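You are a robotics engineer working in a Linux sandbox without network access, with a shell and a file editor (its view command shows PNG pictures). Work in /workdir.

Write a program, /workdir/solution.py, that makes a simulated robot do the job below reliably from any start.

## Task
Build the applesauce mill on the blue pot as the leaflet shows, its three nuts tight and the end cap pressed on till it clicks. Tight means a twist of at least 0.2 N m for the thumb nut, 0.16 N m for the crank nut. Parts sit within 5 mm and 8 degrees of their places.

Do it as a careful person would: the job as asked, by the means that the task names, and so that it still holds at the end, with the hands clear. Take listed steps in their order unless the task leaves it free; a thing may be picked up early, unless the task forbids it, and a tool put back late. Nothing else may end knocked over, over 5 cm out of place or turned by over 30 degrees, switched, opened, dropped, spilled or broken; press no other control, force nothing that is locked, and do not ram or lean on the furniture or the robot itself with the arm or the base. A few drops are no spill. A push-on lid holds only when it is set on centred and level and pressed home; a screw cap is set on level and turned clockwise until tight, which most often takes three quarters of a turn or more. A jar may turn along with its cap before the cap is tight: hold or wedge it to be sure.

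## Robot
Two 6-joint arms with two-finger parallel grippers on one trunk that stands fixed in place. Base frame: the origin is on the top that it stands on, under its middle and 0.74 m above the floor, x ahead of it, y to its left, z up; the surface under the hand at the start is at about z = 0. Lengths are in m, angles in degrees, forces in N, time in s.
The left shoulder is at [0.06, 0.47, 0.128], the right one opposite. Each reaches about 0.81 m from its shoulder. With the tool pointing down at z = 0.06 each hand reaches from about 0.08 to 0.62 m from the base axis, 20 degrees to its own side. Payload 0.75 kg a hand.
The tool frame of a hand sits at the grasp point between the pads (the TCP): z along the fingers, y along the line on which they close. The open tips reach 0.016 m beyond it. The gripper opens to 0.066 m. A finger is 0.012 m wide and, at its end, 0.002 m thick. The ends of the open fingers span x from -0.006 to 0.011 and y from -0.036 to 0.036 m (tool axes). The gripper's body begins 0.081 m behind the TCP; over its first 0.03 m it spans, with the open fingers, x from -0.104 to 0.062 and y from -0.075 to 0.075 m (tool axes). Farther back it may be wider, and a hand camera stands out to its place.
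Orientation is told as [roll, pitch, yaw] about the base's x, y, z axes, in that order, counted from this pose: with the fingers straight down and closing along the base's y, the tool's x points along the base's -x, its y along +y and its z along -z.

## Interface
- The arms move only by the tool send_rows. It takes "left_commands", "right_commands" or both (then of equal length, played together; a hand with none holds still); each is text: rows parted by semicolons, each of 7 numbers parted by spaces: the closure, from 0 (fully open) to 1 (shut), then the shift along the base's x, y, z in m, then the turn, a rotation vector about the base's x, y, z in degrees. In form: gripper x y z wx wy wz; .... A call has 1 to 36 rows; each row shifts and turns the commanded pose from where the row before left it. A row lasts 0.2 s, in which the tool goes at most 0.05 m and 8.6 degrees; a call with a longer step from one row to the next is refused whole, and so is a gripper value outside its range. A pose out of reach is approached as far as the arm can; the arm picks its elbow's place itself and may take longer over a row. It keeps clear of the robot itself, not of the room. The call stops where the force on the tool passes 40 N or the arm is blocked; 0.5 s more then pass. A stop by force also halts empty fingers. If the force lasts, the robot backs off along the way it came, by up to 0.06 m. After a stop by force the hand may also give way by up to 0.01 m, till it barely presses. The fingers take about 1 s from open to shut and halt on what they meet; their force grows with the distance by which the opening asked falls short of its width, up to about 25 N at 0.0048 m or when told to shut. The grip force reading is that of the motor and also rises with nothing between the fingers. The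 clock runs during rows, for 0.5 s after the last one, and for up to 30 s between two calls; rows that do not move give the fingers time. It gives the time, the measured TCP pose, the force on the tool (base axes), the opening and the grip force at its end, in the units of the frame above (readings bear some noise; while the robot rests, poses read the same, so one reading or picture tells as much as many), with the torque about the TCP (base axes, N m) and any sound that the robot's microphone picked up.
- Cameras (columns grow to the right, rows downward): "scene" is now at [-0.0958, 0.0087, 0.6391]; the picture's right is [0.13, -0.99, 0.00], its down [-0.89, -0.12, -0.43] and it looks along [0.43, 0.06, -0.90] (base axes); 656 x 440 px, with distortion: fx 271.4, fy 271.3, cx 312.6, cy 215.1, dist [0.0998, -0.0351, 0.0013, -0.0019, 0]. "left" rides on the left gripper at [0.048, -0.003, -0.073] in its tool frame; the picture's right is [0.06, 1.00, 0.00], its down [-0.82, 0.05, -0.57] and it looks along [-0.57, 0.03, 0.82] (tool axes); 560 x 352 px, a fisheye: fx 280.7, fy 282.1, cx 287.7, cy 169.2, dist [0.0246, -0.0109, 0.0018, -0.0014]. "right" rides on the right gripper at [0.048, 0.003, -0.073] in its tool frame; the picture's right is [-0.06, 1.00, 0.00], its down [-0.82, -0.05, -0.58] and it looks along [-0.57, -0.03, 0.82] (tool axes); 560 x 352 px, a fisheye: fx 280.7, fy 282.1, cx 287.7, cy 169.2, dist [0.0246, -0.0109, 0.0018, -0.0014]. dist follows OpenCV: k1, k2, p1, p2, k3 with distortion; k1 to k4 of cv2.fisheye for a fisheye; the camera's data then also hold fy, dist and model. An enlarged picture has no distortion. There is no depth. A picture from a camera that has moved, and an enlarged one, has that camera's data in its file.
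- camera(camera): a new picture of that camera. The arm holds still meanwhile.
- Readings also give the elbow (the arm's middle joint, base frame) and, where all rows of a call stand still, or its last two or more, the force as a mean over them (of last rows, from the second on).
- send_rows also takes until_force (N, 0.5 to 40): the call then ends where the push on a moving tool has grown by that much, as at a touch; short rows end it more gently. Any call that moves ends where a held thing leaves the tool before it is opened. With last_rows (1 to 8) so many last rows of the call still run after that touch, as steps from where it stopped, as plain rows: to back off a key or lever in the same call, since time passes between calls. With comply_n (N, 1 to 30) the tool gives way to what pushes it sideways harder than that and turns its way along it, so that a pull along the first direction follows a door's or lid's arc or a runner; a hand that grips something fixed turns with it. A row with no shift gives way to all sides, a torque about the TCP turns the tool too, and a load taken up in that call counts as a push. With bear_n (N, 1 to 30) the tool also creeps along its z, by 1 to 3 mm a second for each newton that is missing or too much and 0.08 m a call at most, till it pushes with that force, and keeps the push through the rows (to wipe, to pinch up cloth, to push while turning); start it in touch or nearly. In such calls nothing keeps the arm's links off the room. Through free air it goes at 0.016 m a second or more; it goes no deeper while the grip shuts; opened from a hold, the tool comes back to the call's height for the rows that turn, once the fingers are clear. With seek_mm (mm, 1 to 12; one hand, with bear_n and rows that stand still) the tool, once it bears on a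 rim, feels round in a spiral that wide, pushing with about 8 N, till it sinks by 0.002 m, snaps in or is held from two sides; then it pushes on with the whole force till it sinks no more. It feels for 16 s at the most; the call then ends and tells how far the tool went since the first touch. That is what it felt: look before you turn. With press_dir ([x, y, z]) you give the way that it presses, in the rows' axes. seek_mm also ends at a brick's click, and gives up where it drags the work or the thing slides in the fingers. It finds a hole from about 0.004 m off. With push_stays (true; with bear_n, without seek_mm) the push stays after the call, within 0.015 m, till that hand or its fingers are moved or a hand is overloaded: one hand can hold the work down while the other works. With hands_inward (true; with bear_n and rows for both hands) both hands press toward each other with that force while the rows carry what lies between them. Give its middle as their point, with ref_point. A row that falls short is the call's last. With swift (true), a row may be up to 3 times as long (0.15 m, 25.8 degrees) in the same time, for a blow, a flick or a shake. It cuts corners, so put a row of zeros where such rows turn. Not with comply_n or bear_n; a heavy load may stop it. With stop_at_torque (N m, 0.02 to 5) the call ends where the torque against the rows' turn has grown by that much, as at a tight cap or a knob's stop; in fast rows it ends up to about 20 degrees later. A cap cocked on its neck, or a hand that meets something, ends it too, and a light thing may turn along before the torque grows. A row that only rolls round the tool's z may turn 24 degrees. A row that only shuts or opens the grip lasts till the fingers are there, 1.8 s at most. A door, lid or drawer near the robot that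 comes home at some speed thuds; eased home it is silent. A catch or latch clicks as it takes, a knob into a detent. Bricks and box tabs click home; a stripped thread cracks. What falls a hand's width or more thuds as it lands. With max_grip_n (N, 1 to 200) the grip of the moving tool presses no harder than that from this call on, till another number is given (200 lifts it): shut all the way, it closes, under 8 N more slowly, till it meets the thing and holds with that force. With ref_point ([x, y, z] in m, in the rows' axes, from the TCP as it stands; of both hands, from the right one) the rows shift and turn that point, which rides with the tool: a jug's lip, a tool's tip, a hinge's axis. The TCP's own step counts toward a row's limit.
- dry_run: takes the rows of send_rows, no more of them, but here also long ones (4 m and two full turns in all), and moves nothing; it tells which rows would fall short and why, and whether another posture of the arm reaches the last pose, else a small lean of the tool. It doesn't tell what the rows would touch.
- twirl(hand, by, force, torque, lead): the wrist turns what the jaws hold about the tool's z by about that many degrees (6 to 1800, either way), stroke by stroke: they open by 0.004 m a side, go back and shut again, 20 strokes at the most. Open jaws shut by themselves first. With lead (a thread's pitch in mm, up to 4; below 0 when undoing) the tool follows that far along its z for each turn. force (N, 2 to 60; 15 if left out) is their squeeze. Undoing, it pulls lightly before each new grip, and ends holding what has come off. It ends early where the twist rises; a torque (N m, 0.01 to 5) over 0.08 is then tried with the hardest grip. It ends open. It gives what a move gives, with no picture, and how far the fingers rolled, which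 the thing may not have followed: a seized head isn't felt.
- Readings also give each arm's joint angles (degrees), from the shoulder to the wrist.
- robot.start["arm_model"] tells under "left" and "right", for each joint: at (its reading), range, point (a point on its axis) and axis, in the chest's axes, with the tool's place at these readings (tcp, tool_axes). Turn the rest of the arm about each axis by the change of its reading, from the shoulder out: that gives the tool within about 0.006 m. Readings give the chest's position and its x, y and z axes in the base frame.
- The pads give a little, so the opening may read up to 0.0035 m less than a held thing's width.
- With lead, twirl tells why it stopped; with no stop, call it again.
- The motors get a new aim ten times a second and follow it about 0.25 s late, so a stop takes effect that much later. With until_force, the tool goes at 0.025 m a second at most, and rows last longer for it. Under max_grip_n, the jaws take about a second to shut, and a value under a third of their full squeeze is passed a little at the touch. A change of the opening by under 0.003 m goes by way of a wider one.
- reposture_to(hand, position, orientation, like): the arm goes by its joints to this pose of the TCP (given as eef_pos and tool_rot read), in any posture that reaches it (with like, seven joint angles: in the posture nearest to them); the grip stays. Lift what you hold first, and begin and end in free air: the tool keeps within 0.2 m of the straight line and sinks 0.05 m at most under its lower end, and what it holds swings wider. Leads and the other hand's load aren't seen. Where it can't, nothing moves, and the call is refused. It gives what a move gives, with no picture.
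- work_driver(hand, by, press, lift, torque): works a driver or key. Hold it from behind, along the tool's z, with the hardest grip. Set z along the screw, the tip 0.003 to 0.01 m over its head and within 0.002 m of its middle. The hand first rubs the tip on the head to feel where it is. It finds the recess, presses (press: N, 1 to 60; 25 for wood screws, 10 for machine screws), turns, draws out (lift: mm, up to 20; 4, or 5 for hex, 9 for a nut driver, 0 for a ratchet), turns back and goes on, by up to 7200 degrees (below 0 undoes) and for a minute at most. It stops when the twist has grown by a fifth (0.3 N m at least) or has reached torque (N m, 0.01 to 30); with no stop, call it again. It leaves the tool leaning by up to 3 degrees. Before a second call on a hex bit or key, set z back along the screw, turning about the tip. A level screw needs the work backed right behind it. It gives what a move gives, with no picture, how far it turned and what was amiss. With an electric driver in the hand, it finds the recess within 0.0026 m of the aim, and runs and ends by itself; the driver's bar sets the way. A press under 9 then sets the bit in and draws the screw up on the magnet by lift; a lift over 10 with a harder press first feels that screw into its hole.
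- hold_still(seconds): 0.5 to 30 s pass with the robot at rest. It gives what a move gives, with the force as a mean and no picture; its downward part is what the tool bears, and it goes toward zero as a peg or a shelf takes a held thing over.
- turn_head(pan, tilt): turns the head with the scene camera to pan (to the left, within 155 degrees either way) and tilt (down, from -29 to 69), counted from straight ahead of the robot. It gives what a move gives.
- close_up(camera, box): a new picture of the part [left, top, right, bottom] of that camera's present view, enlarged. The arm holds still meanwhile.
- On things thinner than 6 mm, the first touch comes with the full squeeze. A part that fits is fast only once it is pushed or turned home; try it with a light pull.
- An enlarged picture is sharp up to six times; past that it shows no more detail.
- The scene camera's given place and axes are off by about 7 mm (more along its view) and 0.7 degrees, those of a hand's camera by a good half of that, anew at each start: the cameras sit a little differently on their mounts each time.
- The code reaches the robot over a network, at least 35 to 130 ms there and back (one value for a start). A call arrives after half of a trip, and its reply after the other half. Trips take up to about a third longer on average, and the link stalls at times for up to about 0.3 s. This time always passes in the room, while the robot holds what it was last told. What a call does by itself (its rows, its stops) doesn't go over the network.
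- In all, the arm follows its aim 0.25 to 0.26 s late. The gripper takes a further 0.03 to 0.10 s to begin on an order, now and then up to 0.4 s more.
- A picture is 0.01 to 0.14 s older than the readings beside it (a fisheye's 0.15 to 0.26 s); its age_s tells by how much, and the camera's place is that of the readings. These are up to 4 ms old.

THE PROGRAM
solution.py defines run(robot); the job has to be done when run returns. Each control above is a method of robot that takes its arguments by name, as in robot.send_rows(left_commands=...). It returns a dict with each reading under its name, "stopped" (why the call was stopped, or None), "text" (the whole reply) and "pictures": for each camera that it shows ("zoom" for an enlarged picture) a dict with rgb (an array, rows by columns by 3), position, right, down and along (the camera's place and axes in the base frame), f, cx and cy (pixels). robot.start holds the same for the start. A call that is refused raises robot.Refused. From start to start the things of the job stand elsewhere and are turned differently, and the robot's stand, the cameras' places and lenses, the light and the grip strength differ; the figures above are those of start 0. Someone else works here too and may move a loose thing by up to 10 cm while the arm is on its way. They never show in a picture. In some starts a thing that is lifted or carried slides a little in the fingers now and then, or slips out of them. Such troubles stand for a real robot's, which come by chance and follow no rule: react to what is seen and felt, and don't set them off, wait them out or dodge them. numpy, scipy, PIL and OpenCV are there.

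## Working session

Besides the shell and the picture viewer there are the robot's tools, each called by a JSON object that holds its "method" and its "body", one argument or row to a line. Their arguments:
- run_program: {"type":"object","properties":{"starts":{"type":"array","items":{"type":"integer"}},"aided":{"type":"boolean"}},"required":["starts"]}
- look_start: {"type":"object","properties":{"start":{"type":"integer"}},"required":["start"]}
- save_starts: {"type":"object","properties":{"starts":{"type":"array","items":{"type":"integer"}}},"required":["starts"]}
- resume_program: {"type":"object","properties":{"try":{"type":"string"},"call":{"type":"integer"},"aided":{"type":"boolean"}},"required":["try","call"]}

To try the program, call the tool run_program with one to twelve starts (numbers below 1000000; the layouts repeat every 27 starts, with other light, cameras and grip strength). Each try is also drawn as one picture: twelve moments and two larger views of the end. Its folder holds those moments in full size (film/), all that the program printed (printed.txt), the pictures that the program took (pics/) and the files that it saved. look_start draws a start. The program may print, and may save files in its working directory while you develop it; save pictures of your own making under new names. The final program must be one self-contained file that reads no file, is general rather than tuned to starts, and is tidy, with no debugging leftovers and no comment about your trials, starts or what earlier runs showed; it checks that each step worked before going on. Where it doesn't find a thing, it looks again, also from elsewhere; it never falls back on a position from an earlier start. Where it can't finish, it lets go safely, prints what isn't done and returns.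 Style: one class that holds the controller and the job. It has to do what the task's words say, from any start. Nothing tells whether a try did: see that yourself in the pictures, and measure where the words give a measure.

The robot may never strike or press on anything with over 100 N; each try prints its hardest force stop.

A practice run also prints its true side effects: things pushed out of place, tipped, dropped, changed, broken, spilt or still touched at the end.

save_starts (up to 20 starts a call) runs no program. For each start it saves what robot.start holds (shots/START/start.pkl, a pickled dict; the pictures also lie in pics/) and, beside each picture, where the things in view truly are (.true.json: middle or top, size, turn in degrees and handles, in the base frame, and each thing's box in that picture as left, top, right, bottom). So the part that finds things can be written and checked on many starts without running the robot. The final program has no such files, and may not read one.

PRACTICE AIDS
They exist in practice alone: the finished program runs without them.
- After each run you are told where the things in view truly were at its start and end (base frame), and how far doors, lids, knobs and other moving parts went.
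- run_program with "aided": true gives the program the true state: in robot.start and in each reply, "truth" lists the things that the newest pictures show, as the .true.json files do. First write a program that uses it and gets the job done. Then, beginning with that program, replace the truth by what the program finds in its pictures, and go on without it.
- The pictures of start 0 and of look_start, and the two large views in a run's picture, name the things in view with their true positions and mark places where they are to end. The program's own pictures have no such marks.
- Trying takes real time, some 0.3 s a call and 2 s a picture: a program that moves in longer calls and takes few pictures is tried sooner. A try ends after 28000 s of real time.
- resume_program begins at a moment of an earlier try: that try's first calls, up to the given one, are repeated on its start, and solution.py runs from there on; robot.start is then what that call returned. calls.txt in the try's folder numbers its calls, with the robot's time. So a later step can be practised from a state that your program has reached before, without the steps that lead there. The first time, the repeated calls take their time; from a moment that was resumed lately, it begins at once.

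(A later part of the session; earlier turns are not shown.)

```bash
cd /workdir && cat src/10_filter.py src/30_motion.py src/40_plan.py
```

```text
    # ---- Kinematics. A posture is six angles: swivel, shoulder, elbow, forearm roll, wrist bend and tool roll. ----

    def links(self, hand, posture):
        """The frames at the shoulder, the elbow, the wrist and the tool."""
        swivel, shoulder, elbow, roll, bend, tool_roll = posture
        frames = [pose((0, 0, swivel), self.shoulder[hand]) @ pose((0, shoulder, 0))]
        frames.append(frames[0] @ pose((0, elbow, 0), (0, 0, self.UPPER_ARM)))
        frames.append(frames[1] @ pose((0, 0, roll), (0, 0, self.FOREARM)) @ pose((0, bend, 0)))
        frames.append(frames[2] @ pose((0, 0, tool_roll), (0, 0, self.WRIST)))
        return frames

    def posture(self, hand, tool):
        """The elbow-up posture for a tool pose; out of reach, its elbow is straight."""
        a, b = self.UPPER_ARM, self.FOREARM
        wrist = tool[:3, 3] - self.WRIST * tool[:3, 2] - self.shoulder[hand]
        elbow = np.arccos(np.clip((wrist @ wrist - a * a - b * b) / (2 * a * b), -1, 1))
        shoulder = np.arccos(wrist[2] / norm(wrist)) - np.arctan2(b * np.sin(elbow), a + b * np.cos(elbow))
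        shoulder, elbow = np.degrees([shoulder, elbow])
        rest = inv(spin(bearing(wrist)) @ pose((0, shoulder + elbow, 0))) @ tool
        roll, tool_roll = bearing(rest[:2, 2]), bearing(rest[2, :2] * (-1, 1))
        return np.array([bearing(wrist), shoulder, elbow, roll, lean(rest), tool_roll])

    def joint_room(self, posture):
        """How far each joint is from the nearer end of its range."""
        return np.minimum(posture - self.JOINT_RANGE[:, 0], self.JOINT_RANGE[:, 1] - posture)

    def true_tool(self, hand, read, errors):
        """The tool's pose for a read one, given six joint offsets and three sags in radians."""
        posture = self.posture(hand, read)
        sag = np.sin(np.radians(np.cumsum(posture[[1, 2, 4]]))) * errors[6:]
        return self.links(hand, posture + np.degrees(errors[:6] + [0, sag[0], sag[1], 0, sag[2], 0]))[3]

    def as_read(self, hand, tool):
        """What the robot would read with the hand truly at this pose."""
        goal, read = tool @ inv(self.local[hand]), tool
        for _ in range(4):
            read = self.links(hand, self.posture(hand, read))[3]
            read = read @ inv(self.true_tool(hand, read, self.errors[hand + ' arm'])) @ goal
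        return read

    # ---- The filter: a tree of frames, each with an uncertain pose in its parent. None is the base frame. ----

    def add_frame(self, name, parent, local, covariance):
        """Adds a frame, or forgets all that was known of it."""
        if name not in self.slot:
            self.slot[name] = slice(len(self.cov), len(self.cov) + len(covariance))
            self.cov = np.pad(self.cov, (0, len(covariance)))
        slot = self.slot[name]
        self.parent[name], self.local[name] = parent, local
        self.cov[slot, :] = self.cov[:, slot] = 0
        self.cov[slot, slot] = covariance

    def chain(self, name):
        return [name] + self.chain(self.parent[name]) if name else []

    def where(self, name, within=None):
        result = np.eye(4)
        for frame in self.chain(name):
            result = self.local[frame] @ result
        return inv(self.where(within)) @ result if within else result

    def sensitivity(self, name, within):
        """How a frame's pose within another one changes with the state, in its own axes."""
        result, here = np.zeros((6, len(self.cov))), inv(self.where(name))
        for sign, start in ((1, name), (-1, within)):
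            for frame in self.chain(start):
                effect = sign * adjoint(here @ self.where(frame))
                if frame in self.errors:
                    hand, back = frame.split()[0], inv(self.local[frame])
                    nudged = [self.true_tool(hand, self.read[hand], self.errors[frame] + e) for e in 1e-5 * np.eye(9)]
                    effect = effect @ np.array([untwist(back @ T) / 1e-5 for T in nudged]).T
                result[:, self.slot[frame]] += effect
        return result

    def doubt(self, name, within):
        J = self.sensitivity(name, within)
        return J @ self.cov @ J.T + spread(0.02, 0.02)

    def learn(self, name, within, information, pull):
        """Takes in a measurement of one frame within another, given in information form."""
        J = self.sensitivity(name, within)
        gain = self.cov @ J.T @ inv(np.eye(6) + information @ J @ self.cov @ J.T)
        change = gain @ pull
        self.cov = self.cov - gain @ information @ J @ self.cov
        self.cov = (self.cov + self.cov.T) / 2
        for frame in self.local:
            if frame in self.errors:
                hand = frame.split()[0]
                self.errors[frame] = self.errors[frame] + change[self.slot[frame]]
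                self.local[frame] = self.true_tool(hand, self.read[hand], self.errors[frame])
            else:
                self.local[frame] = self.local[frame] @ twist(change[self.slot[frame]])

    def loosen(self, name, covariance, pivot=np.eye(4)):
        """Allows for an unknown motion about a pivot, which is given in the frame itself."""
        self.cov[self.slot[name], self.slot[name]] += adjoint(pivot) @ covariance @ adjoint(pivot).T

    def attach(self, name, parent):
        """From now on the frame moves with another parent."""
        change = np.eye(len(self.cov))
        change[self.slot[name]] = self.sensitivity(name, parent)
        self.local[name], self.parent[name] = self.where(name, parent), parent
        self.cov = change @ self.cov @ change.T

    def track(self, hand, read):
        """Follows a new reading. The hand's small error beyond the joint model fades as the arm moves on."""
        step = step_between(self.read[hand], read)
        kept = np.exp(-(norm(step[:3]) + 0.003 * norm(step[3:]) + 0.002) / 0.2)
        slot = self.slot[hand]
        self.cov[slot, :] *= kept
        self.cov[:, slot] *= kept
        self.cov[slot, slot] += (1 - kept ** 2) * spread(0.8, 0.2)
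        self.local[hand] = twist(kept * untwist(self.local[hand]))
        self.read[hand] = read
        self.local[hand + ' arm'] = self.true_tool(hand, read, self.errors[hand + ' arm'])


    # ---- Motion ----

    @staticmethod
    def reading(reply, hand):
        turn = Rotation.from_euler('xyz', reply[hand + '_tool_rot'], degrees=True).as_rotvec(degrees=True)
        return pose(turn, reply[hand + '_eef_pos']) @ pose((0, 180, 0))

    def note(self, reply):
        for hand in self.HANDS:
            self.track(hand, self.reading(reply, hand))
            self.opening[hand], self.joints[hand] = reply[hand + '_opening'], reply[hand + '_joint angles']
        heard = str(reply.get('heard'))
        self.clicked = (self.clicked or 'snap' in heard or 'click' in heard) and 'pop' not in heard
        return reply

    def reset_aim(self, hand):
        """Gives the arm its aim outright, so that it is known exactly; rows only ever change it."""
        tool = self.links(hand, self.aim[hand])[3]
        turn = Rotation.from_matrix((tool @ self.DOWN)[:3, :3]).as_euler('xyz', degrees=True)
        self.note(self.robot.reposture_to(hand=hand, position=tool[:3, 3].tolist(), orientation=turn.tolist(),
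                                          like=self.joints[hand]))

    def slack(self, posture):
        """How far each joint's aim has to lead against gravity, and how much farther till friction lets it follow."""
        reach = np.sin(np.radians(np.cumsum(posture[[1, 2, 4]]))) @ (self.UPPER_ARM, self.FOREARM, self.WRIST / 3)
        return (np.array([0, 0.28 - 3.4 * reach, -0.4, 0, 0, 0]),
                np.array([0.16, 0.25 + 1.6 * reach, 0.4, 0.12, 0.15, 0.1]))

    def lead(self, hand):
        """How far each joint's aim is ahead of the joint; beyond the joint's play, this tells of a contact."""
        posture = self.posture(hand, self.read[hand])
        return self.aim[hand] - self.droop[hand] - self.slack(posture)[0] - posture

    def relax(self, hand):
        self.send(hand, [self.aim[hand] - self.lead(hand)], rest=1)

    @staticmethod
    def row(closure, step):
        return ' '.join(f'{v:.5f}' for v in (closure, *step))

    def send(self, hand, aims, rest=2):
        """Leads the arm's aim through these postures, in rows of a permitted length."""
        steps = []
        for a, b in zip([self.aim[hand], *aims], aims):
            for count in itertools.count(1):
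                tools = [self.links(hand, posture)[3] for posture in np.linspace(a, b, count + 1)]
                pieces = [step_between(*pair) for pair in zip(tools, tools[1:])]
                if all(norm(piece[:3]) < 0.045 and norm(piece[3:]) < 8.4 for piece in pieces):
                    break
            steps += pieces
            self.aim[hand] = b
        return self.play(hand, steps + [np.zeros(6)] * rest)

    def roll(self, hand, angle, pace):
        """Turns the last joint alone, clockwise as seen from the wrist. Gives the torque against that."""
        count, axis = int(abs(angle) / pace) + 1, self.links(hand, self.aim[hand])[3][:3, 2]
        self.aim[hand] = self.aim[hand] + (0, 0, 0, 0, 0, angle)
        reply = self.play(hand, [np.r_[0, 0, 0, axis * angle / count]] * count)
        return -self.read[hand][:3, 2] @ reply[hand + '_ft_torque']

    def play(self, hand, steps):
        rows = [self.row(self.closure[hand], step) for step in steps]
        for first in range(0, len(rows), 36):
            reply = self.note(self.robot.send_rows(**{hand + '_commands': ';'.join(rows[first:first + 36])}))
            if reply['stopped']:
                if 'force' in reply['stopped'] or 'blocked' in reply['stopped']:
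                    self.bumps.append(self.where(hand))
                raise Mishap(f"the {hand} arm was stopped: {reply['stopped']}")
        return reply

    def follow(self, hand, tools, free=True, rest=2):
        """Takes the hand through these true poses, leading each joint by its play. Free moves teach the droop."""
        last, lead, aims = self.posture(hand, self.read[hand]), self.lead(hand), []
        for tool in tools:
            posture = np.minimum(self.posture(hand, self.as_read(hand, tool)), self.JOINT_STOPS)
            sag, play = self.slack(posture)
            lead = np.clip(lead + 4 * (posture - last), -play, play)
            aims.append(posture + self.droop[hand] + sag + lead)
            last = posture
        reply = self.send(hand, aims, rest)
        lead, play = self.lead(hand), self.slack(last)[1]
        if abs(lead).max() > 9:
            raise Mishap(f'the {hand} arm falls short of its goal')
        if free:
            self.droop[hand] += lead - np.clip(lead, -play, play)
        return reply

    # ---- Planning ----

    @staticmethod
    def skin(shape, gap):
        """Points all over a shape's surface."""
        points = []
        for kind, corners, centre in shape:
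            if kind == 'lathe':
                for a, b in zip(corners, np.roll(corners, -1, 0)):
                    for r, z in np.linspace(a, b, int(norm(b - a) / gap) + 2):
                        angles = np.linspace(0, 2 * np.pi, int(2 * np.pi * r / gap) + 6)
                        points.append(centre + np.c_[r * np.cos(angles), r * np.sin(angles), z + 0 * angles])
            elif kind == 'hull':
                for triangle in corners[ConvexHull(corners).simplices]:
                    count = int(norm(np.ptp(triangle, axis=0)) / gap) + 1
                    i, j = np.tril_indices(count + 1)
                    points.append(np.c_[count - i, i - j, j] @ triangle / count)
        points = np.vstack(points)
        return points[np.unique(np.round(points / gap * 1.5), axis=0, return_index=True)[1]]

    def cells(self, points):
        return tuple(np.clip(np.round((points[:, :2] - self.MAP_CORNER) / self.CELL), 0, np.subtract(self.MAP, 1))
                     .astype(int).T)

    def held(self, hand):
        return [name for name in self.things() if hand in self.chain(name)]

    def load(self, hand):
        """Points on what a hand holds, in its frame."""
        return np.vstack([np.zeros((0, 3)), *[moved(self.where(n, hand), self.skins[n][::5]) for n in self.held(hand)]])

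    def relief(self, but=(), hands=()):
        """Height maps of what stands on the table: as it is, and swollen by ever wider margins."""
        heights, but = np.full(self.MAP, -1, np.float32), (*but, *self.held('left'), *self.held('right'))
        points = np.vstack([moved(self.where(name), self.skins[name]) for name in self.things() if name not in but]
                           + [moved(self.where(hand), self.skin(self.shape(hand), 0.005)) for hand in hands])
        np.maximum.at(heights, self.cells(points), points[:, 2].astype(np.float32))
        return np.array([cv2.dilate(heights, cv2.getStructuringElement(cv2.MORPH_ELLIPSE, (2 * n + 1,) * 2))
                         + 0.7 * n * self.CELL for n in (0, 1, 2, 4, 7)])

    def crowding(self, hand, posture, opening, relief, load=None):
        """A cost for how near the arm comes to anything; infinite where it would touch."""
        _, elbow, wrist, tool = self.links(hand, posture)
        finger = self.finger + (0, opening / 2, 0)
        forearm = np.linspace(elbow[:3, 3], wrist[:3, 3], 25) - (0, 0, 0.04)
        bulk = np.vstack([moved(tool, self.body), forearm])
        points = np.vstack([bulk, *[moved(tool, p) for p in (finger, finger * (1, -1, 1), load) if p is not None]])
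        cells = self.cells(points)
        near = (relief[:, cells[0], cells[1]] > points[:, 2]).sum(1)
        if near[0] or bulk[:, 2].min() < 0.008:
            return np.inf
        return (near ** 0.3 @ (0, 6, 3, 1, 0.3) + 300 * max(0, (self.unknown[cells] - points[:, 2]).max())
                + (max(0, points[:, 0].max() + 0.045 - self.wall) / 0.006) ** 2)

    def strain(self, hand, tool, opening, rise, relief, load=None):
        """A cost for working at a pose and rising from it; infinite where that can't be done."""
        postures = np.array([self.posture(hand, shift(z=z) @ tool) for z in (0, rise)])
        room = self.joint_room(postures - np.degrees(self.errors[hand + ' arm'][:6])).min(0)
        if room.min() < 0:
            return np.inf
        bumps = sum(np.exp(-norm(step_between(bump, tool) / np.repeat((0.15, 45), 3)) ** 2) for bump in self.bumps)
        return (np.exp(-room / 6).sum() * 6 + abs(postures[0, [3, 5]]) @ (0.03, 0.02) + 25 * bumps
                + self.crowding(hand, postures[0], opening, relief, load))

    def tool_at(self, point, azimuth, tilt=0.0, side=0.0):
        """The tool with its pads at a point; its camera looks toward the azimuth, and its fingers tilt that way."""
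        return pose((0, 0, azimuth), point) @ pose((side, 0, 0)) @ pose((0, -tilt, 0)) @ self.DOWN @ shift(*-self.PAD)

    def grasps(self, name, tilts):
        """The ways to hold a part: each with a cost and the tool's pose in the part's frame."""
        for tilt, (rank, z) in itertools.product(tilts, enumerate(self.PARTS[name].pads)):
            cost = (tilt / 15) ** 2 + 2 * rank
            z = MM * max(z, 5 + 0.03 * abs(tilt))
            if name == 'collar':
                for a, way in itertools.product(range(0, 360, 15), (90, -90)):
                    yield cost, spin(a) @ self.tool_at((0.068, 0, z), way, tilt)
            elif name == 'bowl':
                for a, half, way in itertools.product(range(30, 151, 15), (0, 180), (1, -1)):
                    yield cost, spin(a + half) @ self.tool_at((0.0665, 0, z), 90 * way, tilt, 21 * way)
            elif name in ('bar', 'crank'):
                spots = (0, -15, 15) if name == 'bar' else (26, 34)
                for (order, x), a in itertools.product(enumerate(spots), (0, 180)):
                    yield cost + 4 * bool(order), self.tool_at((x * MM, 0, z), a, tilt)
                for a in range(0, 360, 30) if name == 'crank' else ():
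                    yield cost + 30, self.tool_at((0.06, 0, 0.028), a, tilt)
            else:
                for a in range(0, 360, 15):
                    grasp = self.tool_at((0, 0, z), a, tilt)
                    yield cost, grasp @ shift(self.PAD[0]) if 'nut' in name and not tilt else grasp

    def gap(self, name):
        """The opening with which the fingers go over a part."""
        return (self.PARTS[name].width + (24 if name == 'bowl' else 14)) * MM

    def options(self, hand, name, places, rise, tilts, relief):
        """For each grasp, the cost of the best of these places for the part, and that place."""
        known, result = {}, []
        for cost, grasp in self.grasps(name, tilts):
            strains = []
            for place in places:
                if place[2, 2] < 0.87 and abs(place[2, :3] @ grasp[:3, 1]) > 0.13:
                    strains.append(np.inf)
                    continue
                key = ((place @ grasp).round(4) + 0).tobytes()
                if key not in known:
                    known[key] = self.strain(hand, place @ grasp, self.gap(name), rise, relief)
                strains.append(known[key])
            cost += min(strains) + self.random.uniform(0, 3 * self.setbacks)
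            result.append((cost, grasp, places[np.argmin(strains)]))
        return result

    def best_move(self, hand, name, starts, ends, rise, tilts):
        """The cheapest way for a hand to take a part from one place to another: cost, hand, grasp and the end."""
        relief = self.relief(but=[name])
        picks = self.options(hand, name, starts, 0.03, tilts, relief)
        puts = self.options(hand, name, ends, rise, tilts, relief) if min(p[0] for p in picks) < np.inf else picks
        for (cost, grasp, start), (more, _, end) in sorted(zip(picks, puts), key=lambda pair: pair[0][0] + pair[1][0]):
            if cost + more == np.inf or self.clears_base(hand, start @ grasp):
                return cost + more, hand, grasp, end
        return np.inf, hand, None, None

    def clears_base(self, hand, tool):
        """Whether the robot lets the hand go to this pose, if that is close to the arm's own base."""
        outward = (tool[:3, 3] - self.shoulder[hand])[:2]
        if norm(outward) > 0.2:
            return True
        read = self.as_read(hand, tool)
        above = self.posture(hand, shift(*0.08 * unit(outward), 0.08) @ read)
        tools = [self.links(hand, posture)[3] for posture in np.linspace(self.aim[hand], above, 8)]
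        tools += [shift(*-0.003 * unit(outward)) @ self.raised(hand, read, read[2, 3] + z) for z in (0.03, 0.015, 0)]
        rows = [self.row(1 - 0.045 / self.WIDEST, step_between(*pair)) for pair in zip(tools, tools[1:])]
        return 'fall short' not in self.robot.dry_run(**{hand + '_commands': ';'.join(rows)})['text']

    def raised(self, hand, tool, height=0.0, inward=0.0):
        """The tool at that height at least, and drawn toward the shoulder by that much.

        It comes nearer still where the reach demands that, and draws away from the arm's own base as it rises.
        """
        rise, outward = max(0, height - tool[2, 3]), (tool[:3, 3] - self.shoulder[hand])[:2]
        result = shift(*unit(outward) * np.clip(0.142 - norm(outward), 0, rise), rise) @ tool
        wrist = result[:3, 3] - self.WRIST * tool[:3, 2] - self.shoulder[hand]
        excess = norm(wrist[:2]) - np.sqrt(max(0.596 ** 2 - wrist[2] ** 2, 0.01))
        return shift(*-unit(wrist[:2]) * max(excess, inward)) @ result

    def route(self, hand, goal):
        """A way up, across and down to a pose, no higher or longer than it takes to clear everything well."""
        relief, start, load = self.relief(hands=[self.other(hand)]), self.where(hand), self.load(hand)

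        def crowding(tool):
            posture = self.posture(hand, tool)
            overreach = np.maximum(-self.joint_room(posture) - 1, 0).sum()
            return self.crowding(hand, posture, self.opening[hand], relief, load) + 5 * overreach

        level = [(z, z, 0, 0, 0.5) for z in np.arange(0.14, 0.35, 0.02)]
        arched = self.random.uniform((0.08, 0.08, 0.14, 0, 0.2), (0.3, 0.3, 0.38, 0.15, 0.8), (150, 5))
        least, best = np.inf, None
        for tried, (first, last, top, inward, share) in enumerate([*level, *arched]):
            a = self.posture(hand, self.raised(hand, start, first))
            c = self.posture(hand, self.raised(hand, goal, last))
            b = self.posture(hand, self.raised(hand, self.links(hand, a + share * (c - a))[3], top, inward))
            across = [self.links(hand, posture)[3] for posture in (a, *self.sweep(a, b), *self.sweep(b, c))]
            halfway = self.raised(hand, start, (start[2, 3] + first) / 2)
            up = self.line(start, halfway, 0.03) + self.line(halfway, across[0], 0.03)
            down = self.line(across[-1], goal, 0.025)
            length, worst = 0.3 * len(up + across + down), 0
            for tool in self.random.permutation(across):
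                worst = max(worst, crowding(tool))
                if length + worst >= least:
                    break
            if length + worst < least and all(crowding(tool) < np.inf for tool in up + down[:-1]):
                least, best, clear = length + worst, up + across[1:] + down, worst < 3
            if best is not None and clear and tried >= len(level) - 1:
                break
        if best is None:
            raise Mishap(f'the {hand} hand finds no free way')
        return best

    @staticmethod
    def sweep(a, b):
        return list(np.linspace(a, b, int(abs((b - a) / (4.5, 5, 6, 8, 8, 8)).max()) + 2)[1:])

    @staticmethod
    def line(a, b, length):
        """Poses along the straight way from a to b, in steps of that length at most."""
        step = step_between(a, b)
        count = int(np.ceil(max(norm(step[:3]) / length, norm(step[3:]) / 6) - 0.01))
        return [stepped(a, step * (i + 1) / count) for i in range(count)]
```

```bash
cd /workdir && cat src/20_vision.py
```

```text
    # ---- Models as a camera sees them ----

    def shape(self, name):
        if name in self.HANDS:
            return [*finger(1, self.opening[name]), *finger(-1, self.opening[name]), *self.GRIPPER]
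        return self.SHAPES[name]

    def things(self):
        return [name for name in self.SHAPES if name in self.local]

    @staticmethod
    def outline(shape, eye, gap):
        """Points on the creases and silhouettes, their tangents, and the same points just off the surface."""
        pieces = []

        def line(a, b, lift):
            count = int(norm(b - a) / gap + 0.7)
            points = a + (np.arange(count)[:, None] + 0.5) / max(count, 1) * (b - a)
            pieces.append((points, np.tile(unit(b - a), (count, 1)), points + lift))

        for kind, corners, extra in shape:
            if kind == 'wire':
                along = np.r_[0, np.cumsum(norm(np.diff(corners, axis=0), axis=1))]
                at = np.arange(gap / 2, along[-1], gap)
                points = np.array([np.interp(at, along, column) for column in corners.T]).T
                tangents = unit(np.diff(corners, axis=0))[np.searchsorted(along, at) - 1]
                if extra is None:
                    pieces.append((points, tangents, points))
                else:
                    x, radius, depth = extra
                    lower = points - (0, 0, depth)
                    mouth = lower + (eye - lower) * depth / max(eye[2], depth)
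                    seen = norm(mouth[:, :2] - (x, 0), axis=1) < radius
                    pieces.append((lower[seen], tangents[seen], mouth[seen]))
            elif kind == 'lathe':
                centre = extra
                sides = np.roll(corners, -1, 0) - corners
                outward = unit(sides)[:, ::-1] * (1, -1)
                view = eye - centre
                for i, (r, z) in enumerate(corners):
                    if r > 0 and outward[i] @ outward[i - 1] < 0.92:
                        a = np.linspace(0, 2 * np.pi, int(np.clip(2 * np.pi * r / gap, 8, 240)), endpoint=False)
                        radial = np.c_[np.cos(a), np.sin(a), 0 * a]
                        points, lift = centre + r * radial + (0, 0, z), 0.15 * MM * unit(outward[i] + outward[i - 1])
                        lifted = points + lift[0] * radial + (0, 0, lift[1])
                        pieces.append((points, np.cross((0, 0, 1), radial), lifted))
                    if outward[i, 0] > 0.3:
                        facing = (r + outward[i, 1] / outward[i, 0] * (z - view[2])) / (norm(view[:2]) + 1e-9)
                        if abs(facing) < 0.95:
                            for a in np.arctan2(view[1], view[0]) + np.arccos(facing) * np.array([1, -1]):
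                                plane = np.array([(np.cos(a), np.sin(a), 0), (0, 0, 1)])
                                start = centre + corners[i] @ plane
                                line(start, start + sides[i] @ plane, 0.15 * MM * outward[i] @ plane)
        return [np.vstack(column) for column in zip(*pieces)]

    @staticmethod
    def hidden(shape, points, eye, margin=-0.15 * MM):
        """Which points the shape hides from the eye."""
        result, ray = np.zeros(len(points), bool), eye - points
        with np.errstate(all='ignore'):
            for kind, corners, extra in shape:
                if kind in ('hull', 'screen'):
                    slope = ray @ extra[:, :3].T
                    t = (margin - points @ extra[:, :3].T - extra[:, 3]) / slope
                    result |= np.where(slope < 0, t, 0).max(1, initial=0) < np.where(slope >= 0, t, 1).min(1, initial=1)
                elif kind == 'lathe':
                    p, (r, z), (dr, dz) = points - extra, corners.T, (np.roll(corners, -1, 0) - corners).T
                    dz = np.where(abs(dz) < 1e-6, 1e-6, dz)
                    u, v = r + (p[:, 2:] - z) * dr / dz, ray[:, 2:] * dr / dz
                    a = (ray * ray)[:, :2].sum(1, keepdims=True) - v * v
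                    b = (ray * p)[:, :2].sum(1, keepdims=True) - u * v
                    root = np.sqrt(b * b - a * ((p * p)[:, :2].sum(1, keepdims=True) - u * u))
                    for t in ((root - b) / a, -(root + b) / a):
                        share = (p[:, 2:] + t * ray[:, 2:] - z) / dz
                        result |= ((t > 0) & (t < 1) & (share >= 0) & (share <= 1)).any(1)
        return result

    def in_sight(self, points, camera, but=(), eye=None):
        """Which points of the base frame no known thing and no hand hides from the camera, or from another eye."""
        result, eye = np.ones(len(points), bool), self.where(camera)[:3, 3] if eye is None else eye
        for name in (*self.HANDS, *self.things()):
            if name not in but:
                shape = self.shape(name)[:6] if camera == name + ' camera' else self.shape(name)
                margin, back = 0.7 * MM if name in self.HANDS else -0.15 * MM, inv(self.where(name))
                result[result] = ~self.hidden(shape, moved(back, points[result]), moved(back, eye), margin)
        return result

    # ---- Pictures ----

    @staticmethod
    def given_pose(picture):
        result = pose(at=picture['position'])
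        axes = np.array([picture['right'], picture['down'], picture['along']]).T
        result[:3, :3] = Rotation.from_matrix(axes).as_matrix()
        return result

    @staticmethod
    def project(picture, points):
        """The pixels of points in the camera's frame."""
        flat = points[:, :2] / np.maximum(points[:, 2:], 0.01)
        r2 = (flat * flat).sum(1, keepdims=True) + 1e-18
        if picture.get('model') == 'fisheye':
            angle = np.arctan(np.sqrt(r2))
            flat = flat * angle / np.sqrt(r2) * np.polyval([*picture['dist'][::-1], 1], angle ** 2)
        elif picture.get('model') == 'radial':
            flat = flat * np.polyval([*picture['dist'][1::-1], 1], np.minimum(r2, 2))
        return flat * (picture['f'], picture.get('fy', picture['f'])) + (picture['cx'], picture['cy'])

    @staticmethod
    def inside(picture, pixels):
        return ((pixels > 3) & (pixels < np.array(picture['rgb'].shape[1::-1]) - 4)).all(-1)

    def take(self, camera, points=None):
        """A new picture, enlarged to the given points of the base frame; None if they are out of view."""
        lens, word = self.lens[camera], camera.split()[0]
        if points is None:
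            picture = self.robot.camera(camera=word)['pictures'][word]
        else:
            size = np.array(lens['rgb'].shape[1::-1])
            pixels = self.project(lens, moved(inv(self.where(camera)), points))
            low, high = np.clip(pixels.min(0), 0, size), np.clip(pixels.max(0), 0, size)
            if (high - low).min() < 2:
                return None
            half = np.maximum((high - low) / 2, 32)
            middle = np.clip((low + high) / 2, half, size - half)
            frame = [int(round(v)) for v in (*(middle - half), *(middle + half))]
            picture = self.robot.close_up(camera=word, box=frame)['pictures']['zoom']
        if word in self.HANDS:
            self.track(word, self.given_pose(picture) @ inv(self.given_mount[word]))
        return dict(picture, camera=camera, smooth=cv2.GaussianBlur(picture['rgb'].astype(np.float32), (0, 0), 0.8))

    @staticmethod
    def edge_field(smooth):
        """The strength of thinned edges, from 0 to 1, and the cosine and sine of twice their normal's angle."""
        level = cv2.blur(smooth, (5, 5)) + 25
        gx, gy = (cv2.Sobel(smooth, -1, i, 1 - i, scale=1 / 8) / level for i in (1, 0))
        cos, sin = (cv2.GaussianBlur(g.mean(2), (0, 0), 0.7) for g in (gx * gx - gy * gy, 2 * gx * gy))
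        power = np.hypot(cos, sin) + 1e-12
        strength = power / (power + 0.015 ** 2) * (power / cv2.dilate(power, np.ones((3, 3)))) ** 2
        return strength, cos / power, sin / power

    def edge_maps(self, picture, slack):
        """For each of 12 directions, how well an edge within some pixels of slack supports an outline point."""
        if 'edges' not in picture:
            strength, cos, sin = self.edge_field(picture['smooth'])
            picture['edges'] = [(strength * np.clip(cos * np.cos(a) + sin * np.sin(a), 0, 1) ** 3).astype(np.float32)
                                for a in np.arange(12) * np.pi / 6]
        if slack not in picture:
            disc = cv2.getStructuringElement(cv2.MORPH_ELLIPSE, (2 * slack + 1,) * 2)
            maps = np.array([cv2.GaussianBlur(cv2.dilate(e, disc), (0, 0), 0.6 * slack + 0.6)
                             for e in picture['edges']])
            picture[slack] = maps - 0.5 * maps.mean(0)
        return picture[slack]

    def nearest_edges(self, picture, pixels, normals, reach):
        """For each outline point, the distance along its normal to the likeliest edge, and that edge's strength."""
        at, along = np.arange(-reach - 1, reach + 1.1, 0.5), normals[:, ::-1] * (1, -1)
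        lines = [((pixels + o * along)[:, None] + at[:, None] * normals[:, None]).astype(np.float32)
                 for o in (-2, 0, 2)]
        colours = [cv2.remap(picture['smooth'], line, None, cv2.INTER_CUBIC, borderMode=cv2.BORDER_REPLICATE)
                   for line in lines]
        colour = np.mean(colours, 0)
        slope = colour[:, 2:] - colour[:, :-2]
        steep = norm(slope, axis=2)
        before, here, after = steep[:, :-2], steep[:, 1:-1], steep[:, 2:]
        askew = norm(np.diff(colours, axis=0), axis=3).mean(0)[:, 2:-2] / (here + 1e-6)
        contrast = norm(slope / (colour[:, 1:-1] + 25), axis=2)[:, 1:-1]
        peak = (here >= before) & (here > after) & (contrast > 0.01)
        offset = (at[2:-2] + 0.25 * (before - after) / np.minimum(before - 2 * here + after, -1e-9)) * peak
        strength = contrast ** 2 / (contrast ** 2 + 0.035 ** 2) * peak / (1 + askew ** 4)
        best = np.arange(len(pixels)), (strength * contrast ** 0.3 * np.exp(-2 * (at[2:-2] / reach) ** 2)).argmax(1)
        return offset[best], strength[best] * self.inside(picture, pixels)

    def traced(self, picture, T, points, tangents):
        """An outline's pixels, their normals, the bins of those, and how the pixels move with the pose."""
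        pixels = self.project(picture, moved(T, points))
        normals = unit(self.project(picture, moved(T, points + 1e-4 * tangents)) - pixels)[:, ::-1] * (1, -1)
        motion = [(self.project(picture, moved(T @ twist(e), points)) - pixels) / 1e-6 for e in 1e-6 * np.eye(6)]
        return pixels, normals, np.round(bearing(normals.T) / 15).astype(int) % 12, np.stack(motion, 2)

    def visible_outline(self, picture, name, T, border=0):
        camera, eye = picture['camera'], inv(T)[:3, 3]
        points, tangents, lifted = self.outline(self.shape(name), eye, 4 * norm(eye) / picture['f'])
        pixels = self.project(picture, moved(T, points))
        keep = ((pixels > 3 - border) & (pixels < np.array(picture['rgb'].shape[1::-1]) - 4 + border)).all(1)
        if name not in self.HANDS:
            keep[keep] = ~self.hidden(self.shape(name), lifted[keep], eye)
        keep[keep] = self.in_sight(moved(self.where(camera) @ T, lifted[keep]), camera, but=[name])
        return points[keep], tangents[keep]

    def coarse_fit(self, picture, outline, T, covariance):
        """Slides the outline over the picture, then lets a shrinking cloud of poses find the best one."""
        points, tangents = (column[::len(column) // 300 + 1] for column in outline)
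        pixels, normals, bins, motion = self.traced(picture, T, points, tangents)
        height, width = picture['rgb'].shape[:2]
        slide, prior = motion.mean(0), inv(covariance)
        range_2d = slide @ covariance @ slide.T + 2 * np.eye(2)
        gain = covariance @ slide.T @ inv(range_2d)
        across = np.einsum('ij,ijk->ik', normals, motion)
        warp = np.sqrt(abs(np.einsum('ij,jk,ik->i', across, covariance - gain @ slide @ covariance, across).mean()))
        reach, slack = int(min(3.5 * np.sqrt(range_2d.max()), 220)), 1 if warp < 3 else 3
        maps, side = self.edge_maps(picture, slack), 2 * reach + 1
        score = np.zeros((side, side), np.float32)
        for (x, y), direction in zip(np.round(pixels).astype(int) - reach, bins):
            x0, y0, x1, y1 = max(x, 0), max(y, 0), min(x + side, width), min(y + side, height)
            if x0 < x1 and y0 < y1:
                score[y0 - y:y1 - y, x0 - x:x1 - x] += maps[direction, y0:y1, x0:x1]
        slides = np.stack(np.meshgrid(*[np.arange(side) - reach] * 2), 2).reshape(-1, 2)
        best = gain @ slides[np.argmax(score.ravel() / len(bins) - 0.004 * (slides @ inv(range_2d) * slides).sum(1))]
        cloud = inv(prior + slide.T @ slide / (1 + warp) ** 2)
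        for slack in [slack] * 4 + [1] * 3 + [0] * 4:
            steps = self.random.standard_normal((300, 6)) @ np.linalg.cholesky(cloud + 1e-13 * np.eye(6)).T
            pixels, _, bins, _ = self.traced(picture, T @ twist(best), points, tangents)
            x, y = np.round(pixels[:, :, None] + motion @ steps.T).astype(int).transpose(1, 2, 0)
            score = self.edge_maps(picture, slack)[bins, y.clip(0, height - 1), x.clip(0, width - 1)].mean(1)
            elite = steps[np.argsort(0.002 * ((best + steps) @ prior * (best + steps)).sum(1) - score)[:30]]
            best, cloud = best + elite.mean(0), 0.3 * cloud + 0.7 * elite.T @ elite / 30
        return best

    def fit(self, picture, name, T, covariance):
        """Fits a model that is expected at pose T in the camera's frame; None if too little of it is in view."""
        outline = self.visible_outline(picture, name, T, border=20)
        if len(outline[0]) < 16:
            return None
        step = self.coarse_fit(picture, outline, T, covariance)
        outline = self.visible_outline(picture, name, T @ twist(step))
        if len(outline[0]) < 16:
            return None
        variance = 0.3 ** 2 + (0.12 * MM * picture['f'] / norm(moved(T, outline[0]), axis=1)) ** 2
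        for reach in (3, 3, 2, 2, 2):
            pixels, normals, _, motion = self.traced(picture, T @ twist(step), *outline)
            offset, strength = self.nearest_edges(picture, pixels, normals, reach)
            across = np.einsum('ij,ijk->ik', normals, motion)
            weight = strength / (1 + (2 * offset / reach) ** 2) ** 2 * min(1, 30 / len(offset)) / variance
            information = across.T @ (weight[:, None] * across)
            pull = across.T @ (weight * offset) + information @ step
            step = np.linalg.solve(information + inv(covariance), pull)
        support = strength * (abs(offset) < 1.3)
        return dict(pose=T @ twist(step), information=information, pull=pull, quality=support.mean(), pixels=pixels,
                    support=support, surprise=np.sqrt(step @ inv(covariance) @ step))

    def measure(self, picture, name, roomy=False, least=0.42):
        """Fits a known thing and, if it is there, learns from that. Tells whether it is; None if it is hidden."""
        def merit(fit):
            share = fit['support'].sum() / max(len(fit['support']), len(found['support']))
            return share - 0.02 * max(0, fit['surprise'] ** 2 - 4) * bool(self.parent[name])

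        camera = picture['camera']
        expected, doubt = self.where(name, camera), self.doubt(name, camera)
        found = self.fit(picture, name, expected, doubt)
        if found is None:
            return None
        if roomy and (found['quality'] < 0.85 or found['surprise'] > 4):
            leeway = self.leeway(name)
            tries = [self.fit(picture, name, expected, doubt + leeway) for _ in range(2)]
            shifted = max(filter(None, tries), key=merit, default=None)
            handicap = np.interp(found['surprise'], (3.5, 4, 5.5, 6), (0.1, 0, -0.04, -1))
            if shifted and shifted['quality'] > 0.5 and merit(shifted) > found['quality'] + handicap:
                self.loosen(name, leeway * max(1, shifted['surprise'] / 2) ** (0 if self.parent[name] else 4))
                found = shifted
        plain = found['quality'] > 0.8 and len(found['support']) > 100
        least -= 0.02 * self.setbacks * (roomy and name in self.mill())
        there = bool(found['quality'] > least and found['surprise'] < (10 if plain else 6))
        if there and (roomy or found['surprise'] < np.interp(found['quality'], (0.55, 0.8, 0.81), (2.5, 6, 10))):
            self.learn(name, camera, found['information'], found['pull'])
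        return there

    def leeway(self, name):
        """How far a thing may have moved unnoticed, in the fingers or where it stands."""
        if self.parent[name] in self.HANDS:
            pivot = adjoint(inv(self.local[name]) @ shift(*self.PAD))
            return pivot @ spread((4, 0.3, 4), (2, 8, 2)) @ pivot.T
        turn = 8 if name not in self.PARTS or self.PARTS[name].period or self.toppled(name) else 0
        return spread((2, 2, 3), (2, 2, turn)) if self.parent[name] else self.level(name, (6, 6, 0), (0, 0, turn))

    def toppled(self, name):
        return lean(self.where(name)) > 30

    def middle(self, name):
        """The place on the table under a thing's middle."""
        return shift(*moved(self.where(name), self.skins[name].mean(0))[:2])

    def level(self, name, mm, degrees):
        """The covariance of a thing's pose from standard deviations in the base's axes."""
        axes = adjoint(inv(self.where(name)) @ self.middle(name))
        return axes @ spread(mm, degrees) @ axes.T

    def around(self, name, radius=0.012):
        """Points round a thing, with a margin."""
        points = moved(self.where(name), self.skins[name][::7])
        return (points + radius * np.vstack([np.eye(3), -np.eye(3)])[:, None]).reshape(-1, 3)

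    def refind(self, picture, name, frame, changes, leeway, poor=0.54):
        """If a thing fits poorly, tries these changes of a frame that carries it, and keeps a clearly better one."""
        camera, before, covariance = picture['camera'], self.local[frame], self.cov.copy()

        def evidence(change, level=0.55):
            self.local[frame] = before @ change
            found = self.fit(picture, name, self.where(name, camera), self.doubt(name, camera))
            return (found['support'] - level).sum() if found and len(found['support']) > 55 else 0

        if evidence(np.eye(4), poor) < 0:
            self.loosen(frame, leeway)
            scores = [evidence(change) for change in changes]
            if max(scores) > max(evidence(np.eye(4)), 0) * 1.3 + 10:
                self.local[frame] = before @ changes[np.argmax(scores)]
                return
        self.local[frame], self.cov = before, covariance

    def regain(self, camera, name):
        """Looks for a part that has slid or swung a long way in the fingers. Tells whether it is still there."""
        picture, pads = self.take(camera, self.around(name, 0.02)), inv(self.local[name]) @ shift(*self.PAD)
        slips = [shift(z=-drop * MM) @ pads @ pose((0, swing, 0)) @ inv(pads)
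                 for drop, swing in itertools.product(range(0, 36, 7), range(-60, 61, 15))]
        self.refind(picture, name, name, slips, self.leeway(name) + spread(0, (0, 0, 15 * (name == 'spindle'))))
        return self.measure(picture, name, roomy=True)

    def look(self, camera, name, margin=0.012, landmarks=()):
        """Takes a picture of a thing and measures the landmarks and the thing in it. Tells which of them are there."""
        picture = self.take(camera, self.around(name, margin))
        names, there = [n for n in landmarks if n != name] + [name], {}
        for n in names:
            if picture and n in ('bar', 'crank') and n in self.mill():
                turns = [spin(a - self.PARTS[n].period / 2) for a in range(0, self.PARTS[n].period, 9)]
                self.refind(picture, n, self.parent[n], turns, spread((2, 2, 0), (0, 0, 4)))
            elif picture and n in ('bar', 'crank') and n == name:
                slides = [shift(x) for x in np.arange(-0.1, 0.101, 0.01)]
                self.refind(picture, n, n, slides, spread((5, 2, 0), (0, 0, 2)), poor=0.75)
            roomy = n == name or (n == 'crank' and name in ('grip', 'cap'))
            there[n] = picture and self.measure(picture, n, roomy)
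        if there[name] is False and camera == f'{self.parent[name]} camera':
            there[name] = self.regain(camera, name)
        if there[name] is False and camera != 'scene camera':
            # In a wider view, ribs and coils that the model lacks matter less.
            picture = self.take(camera, self.around(name, margin + 0.05))
            there[name] = bool(self.measure(picture, name, roomy=True, least=0.52))
        return there
```

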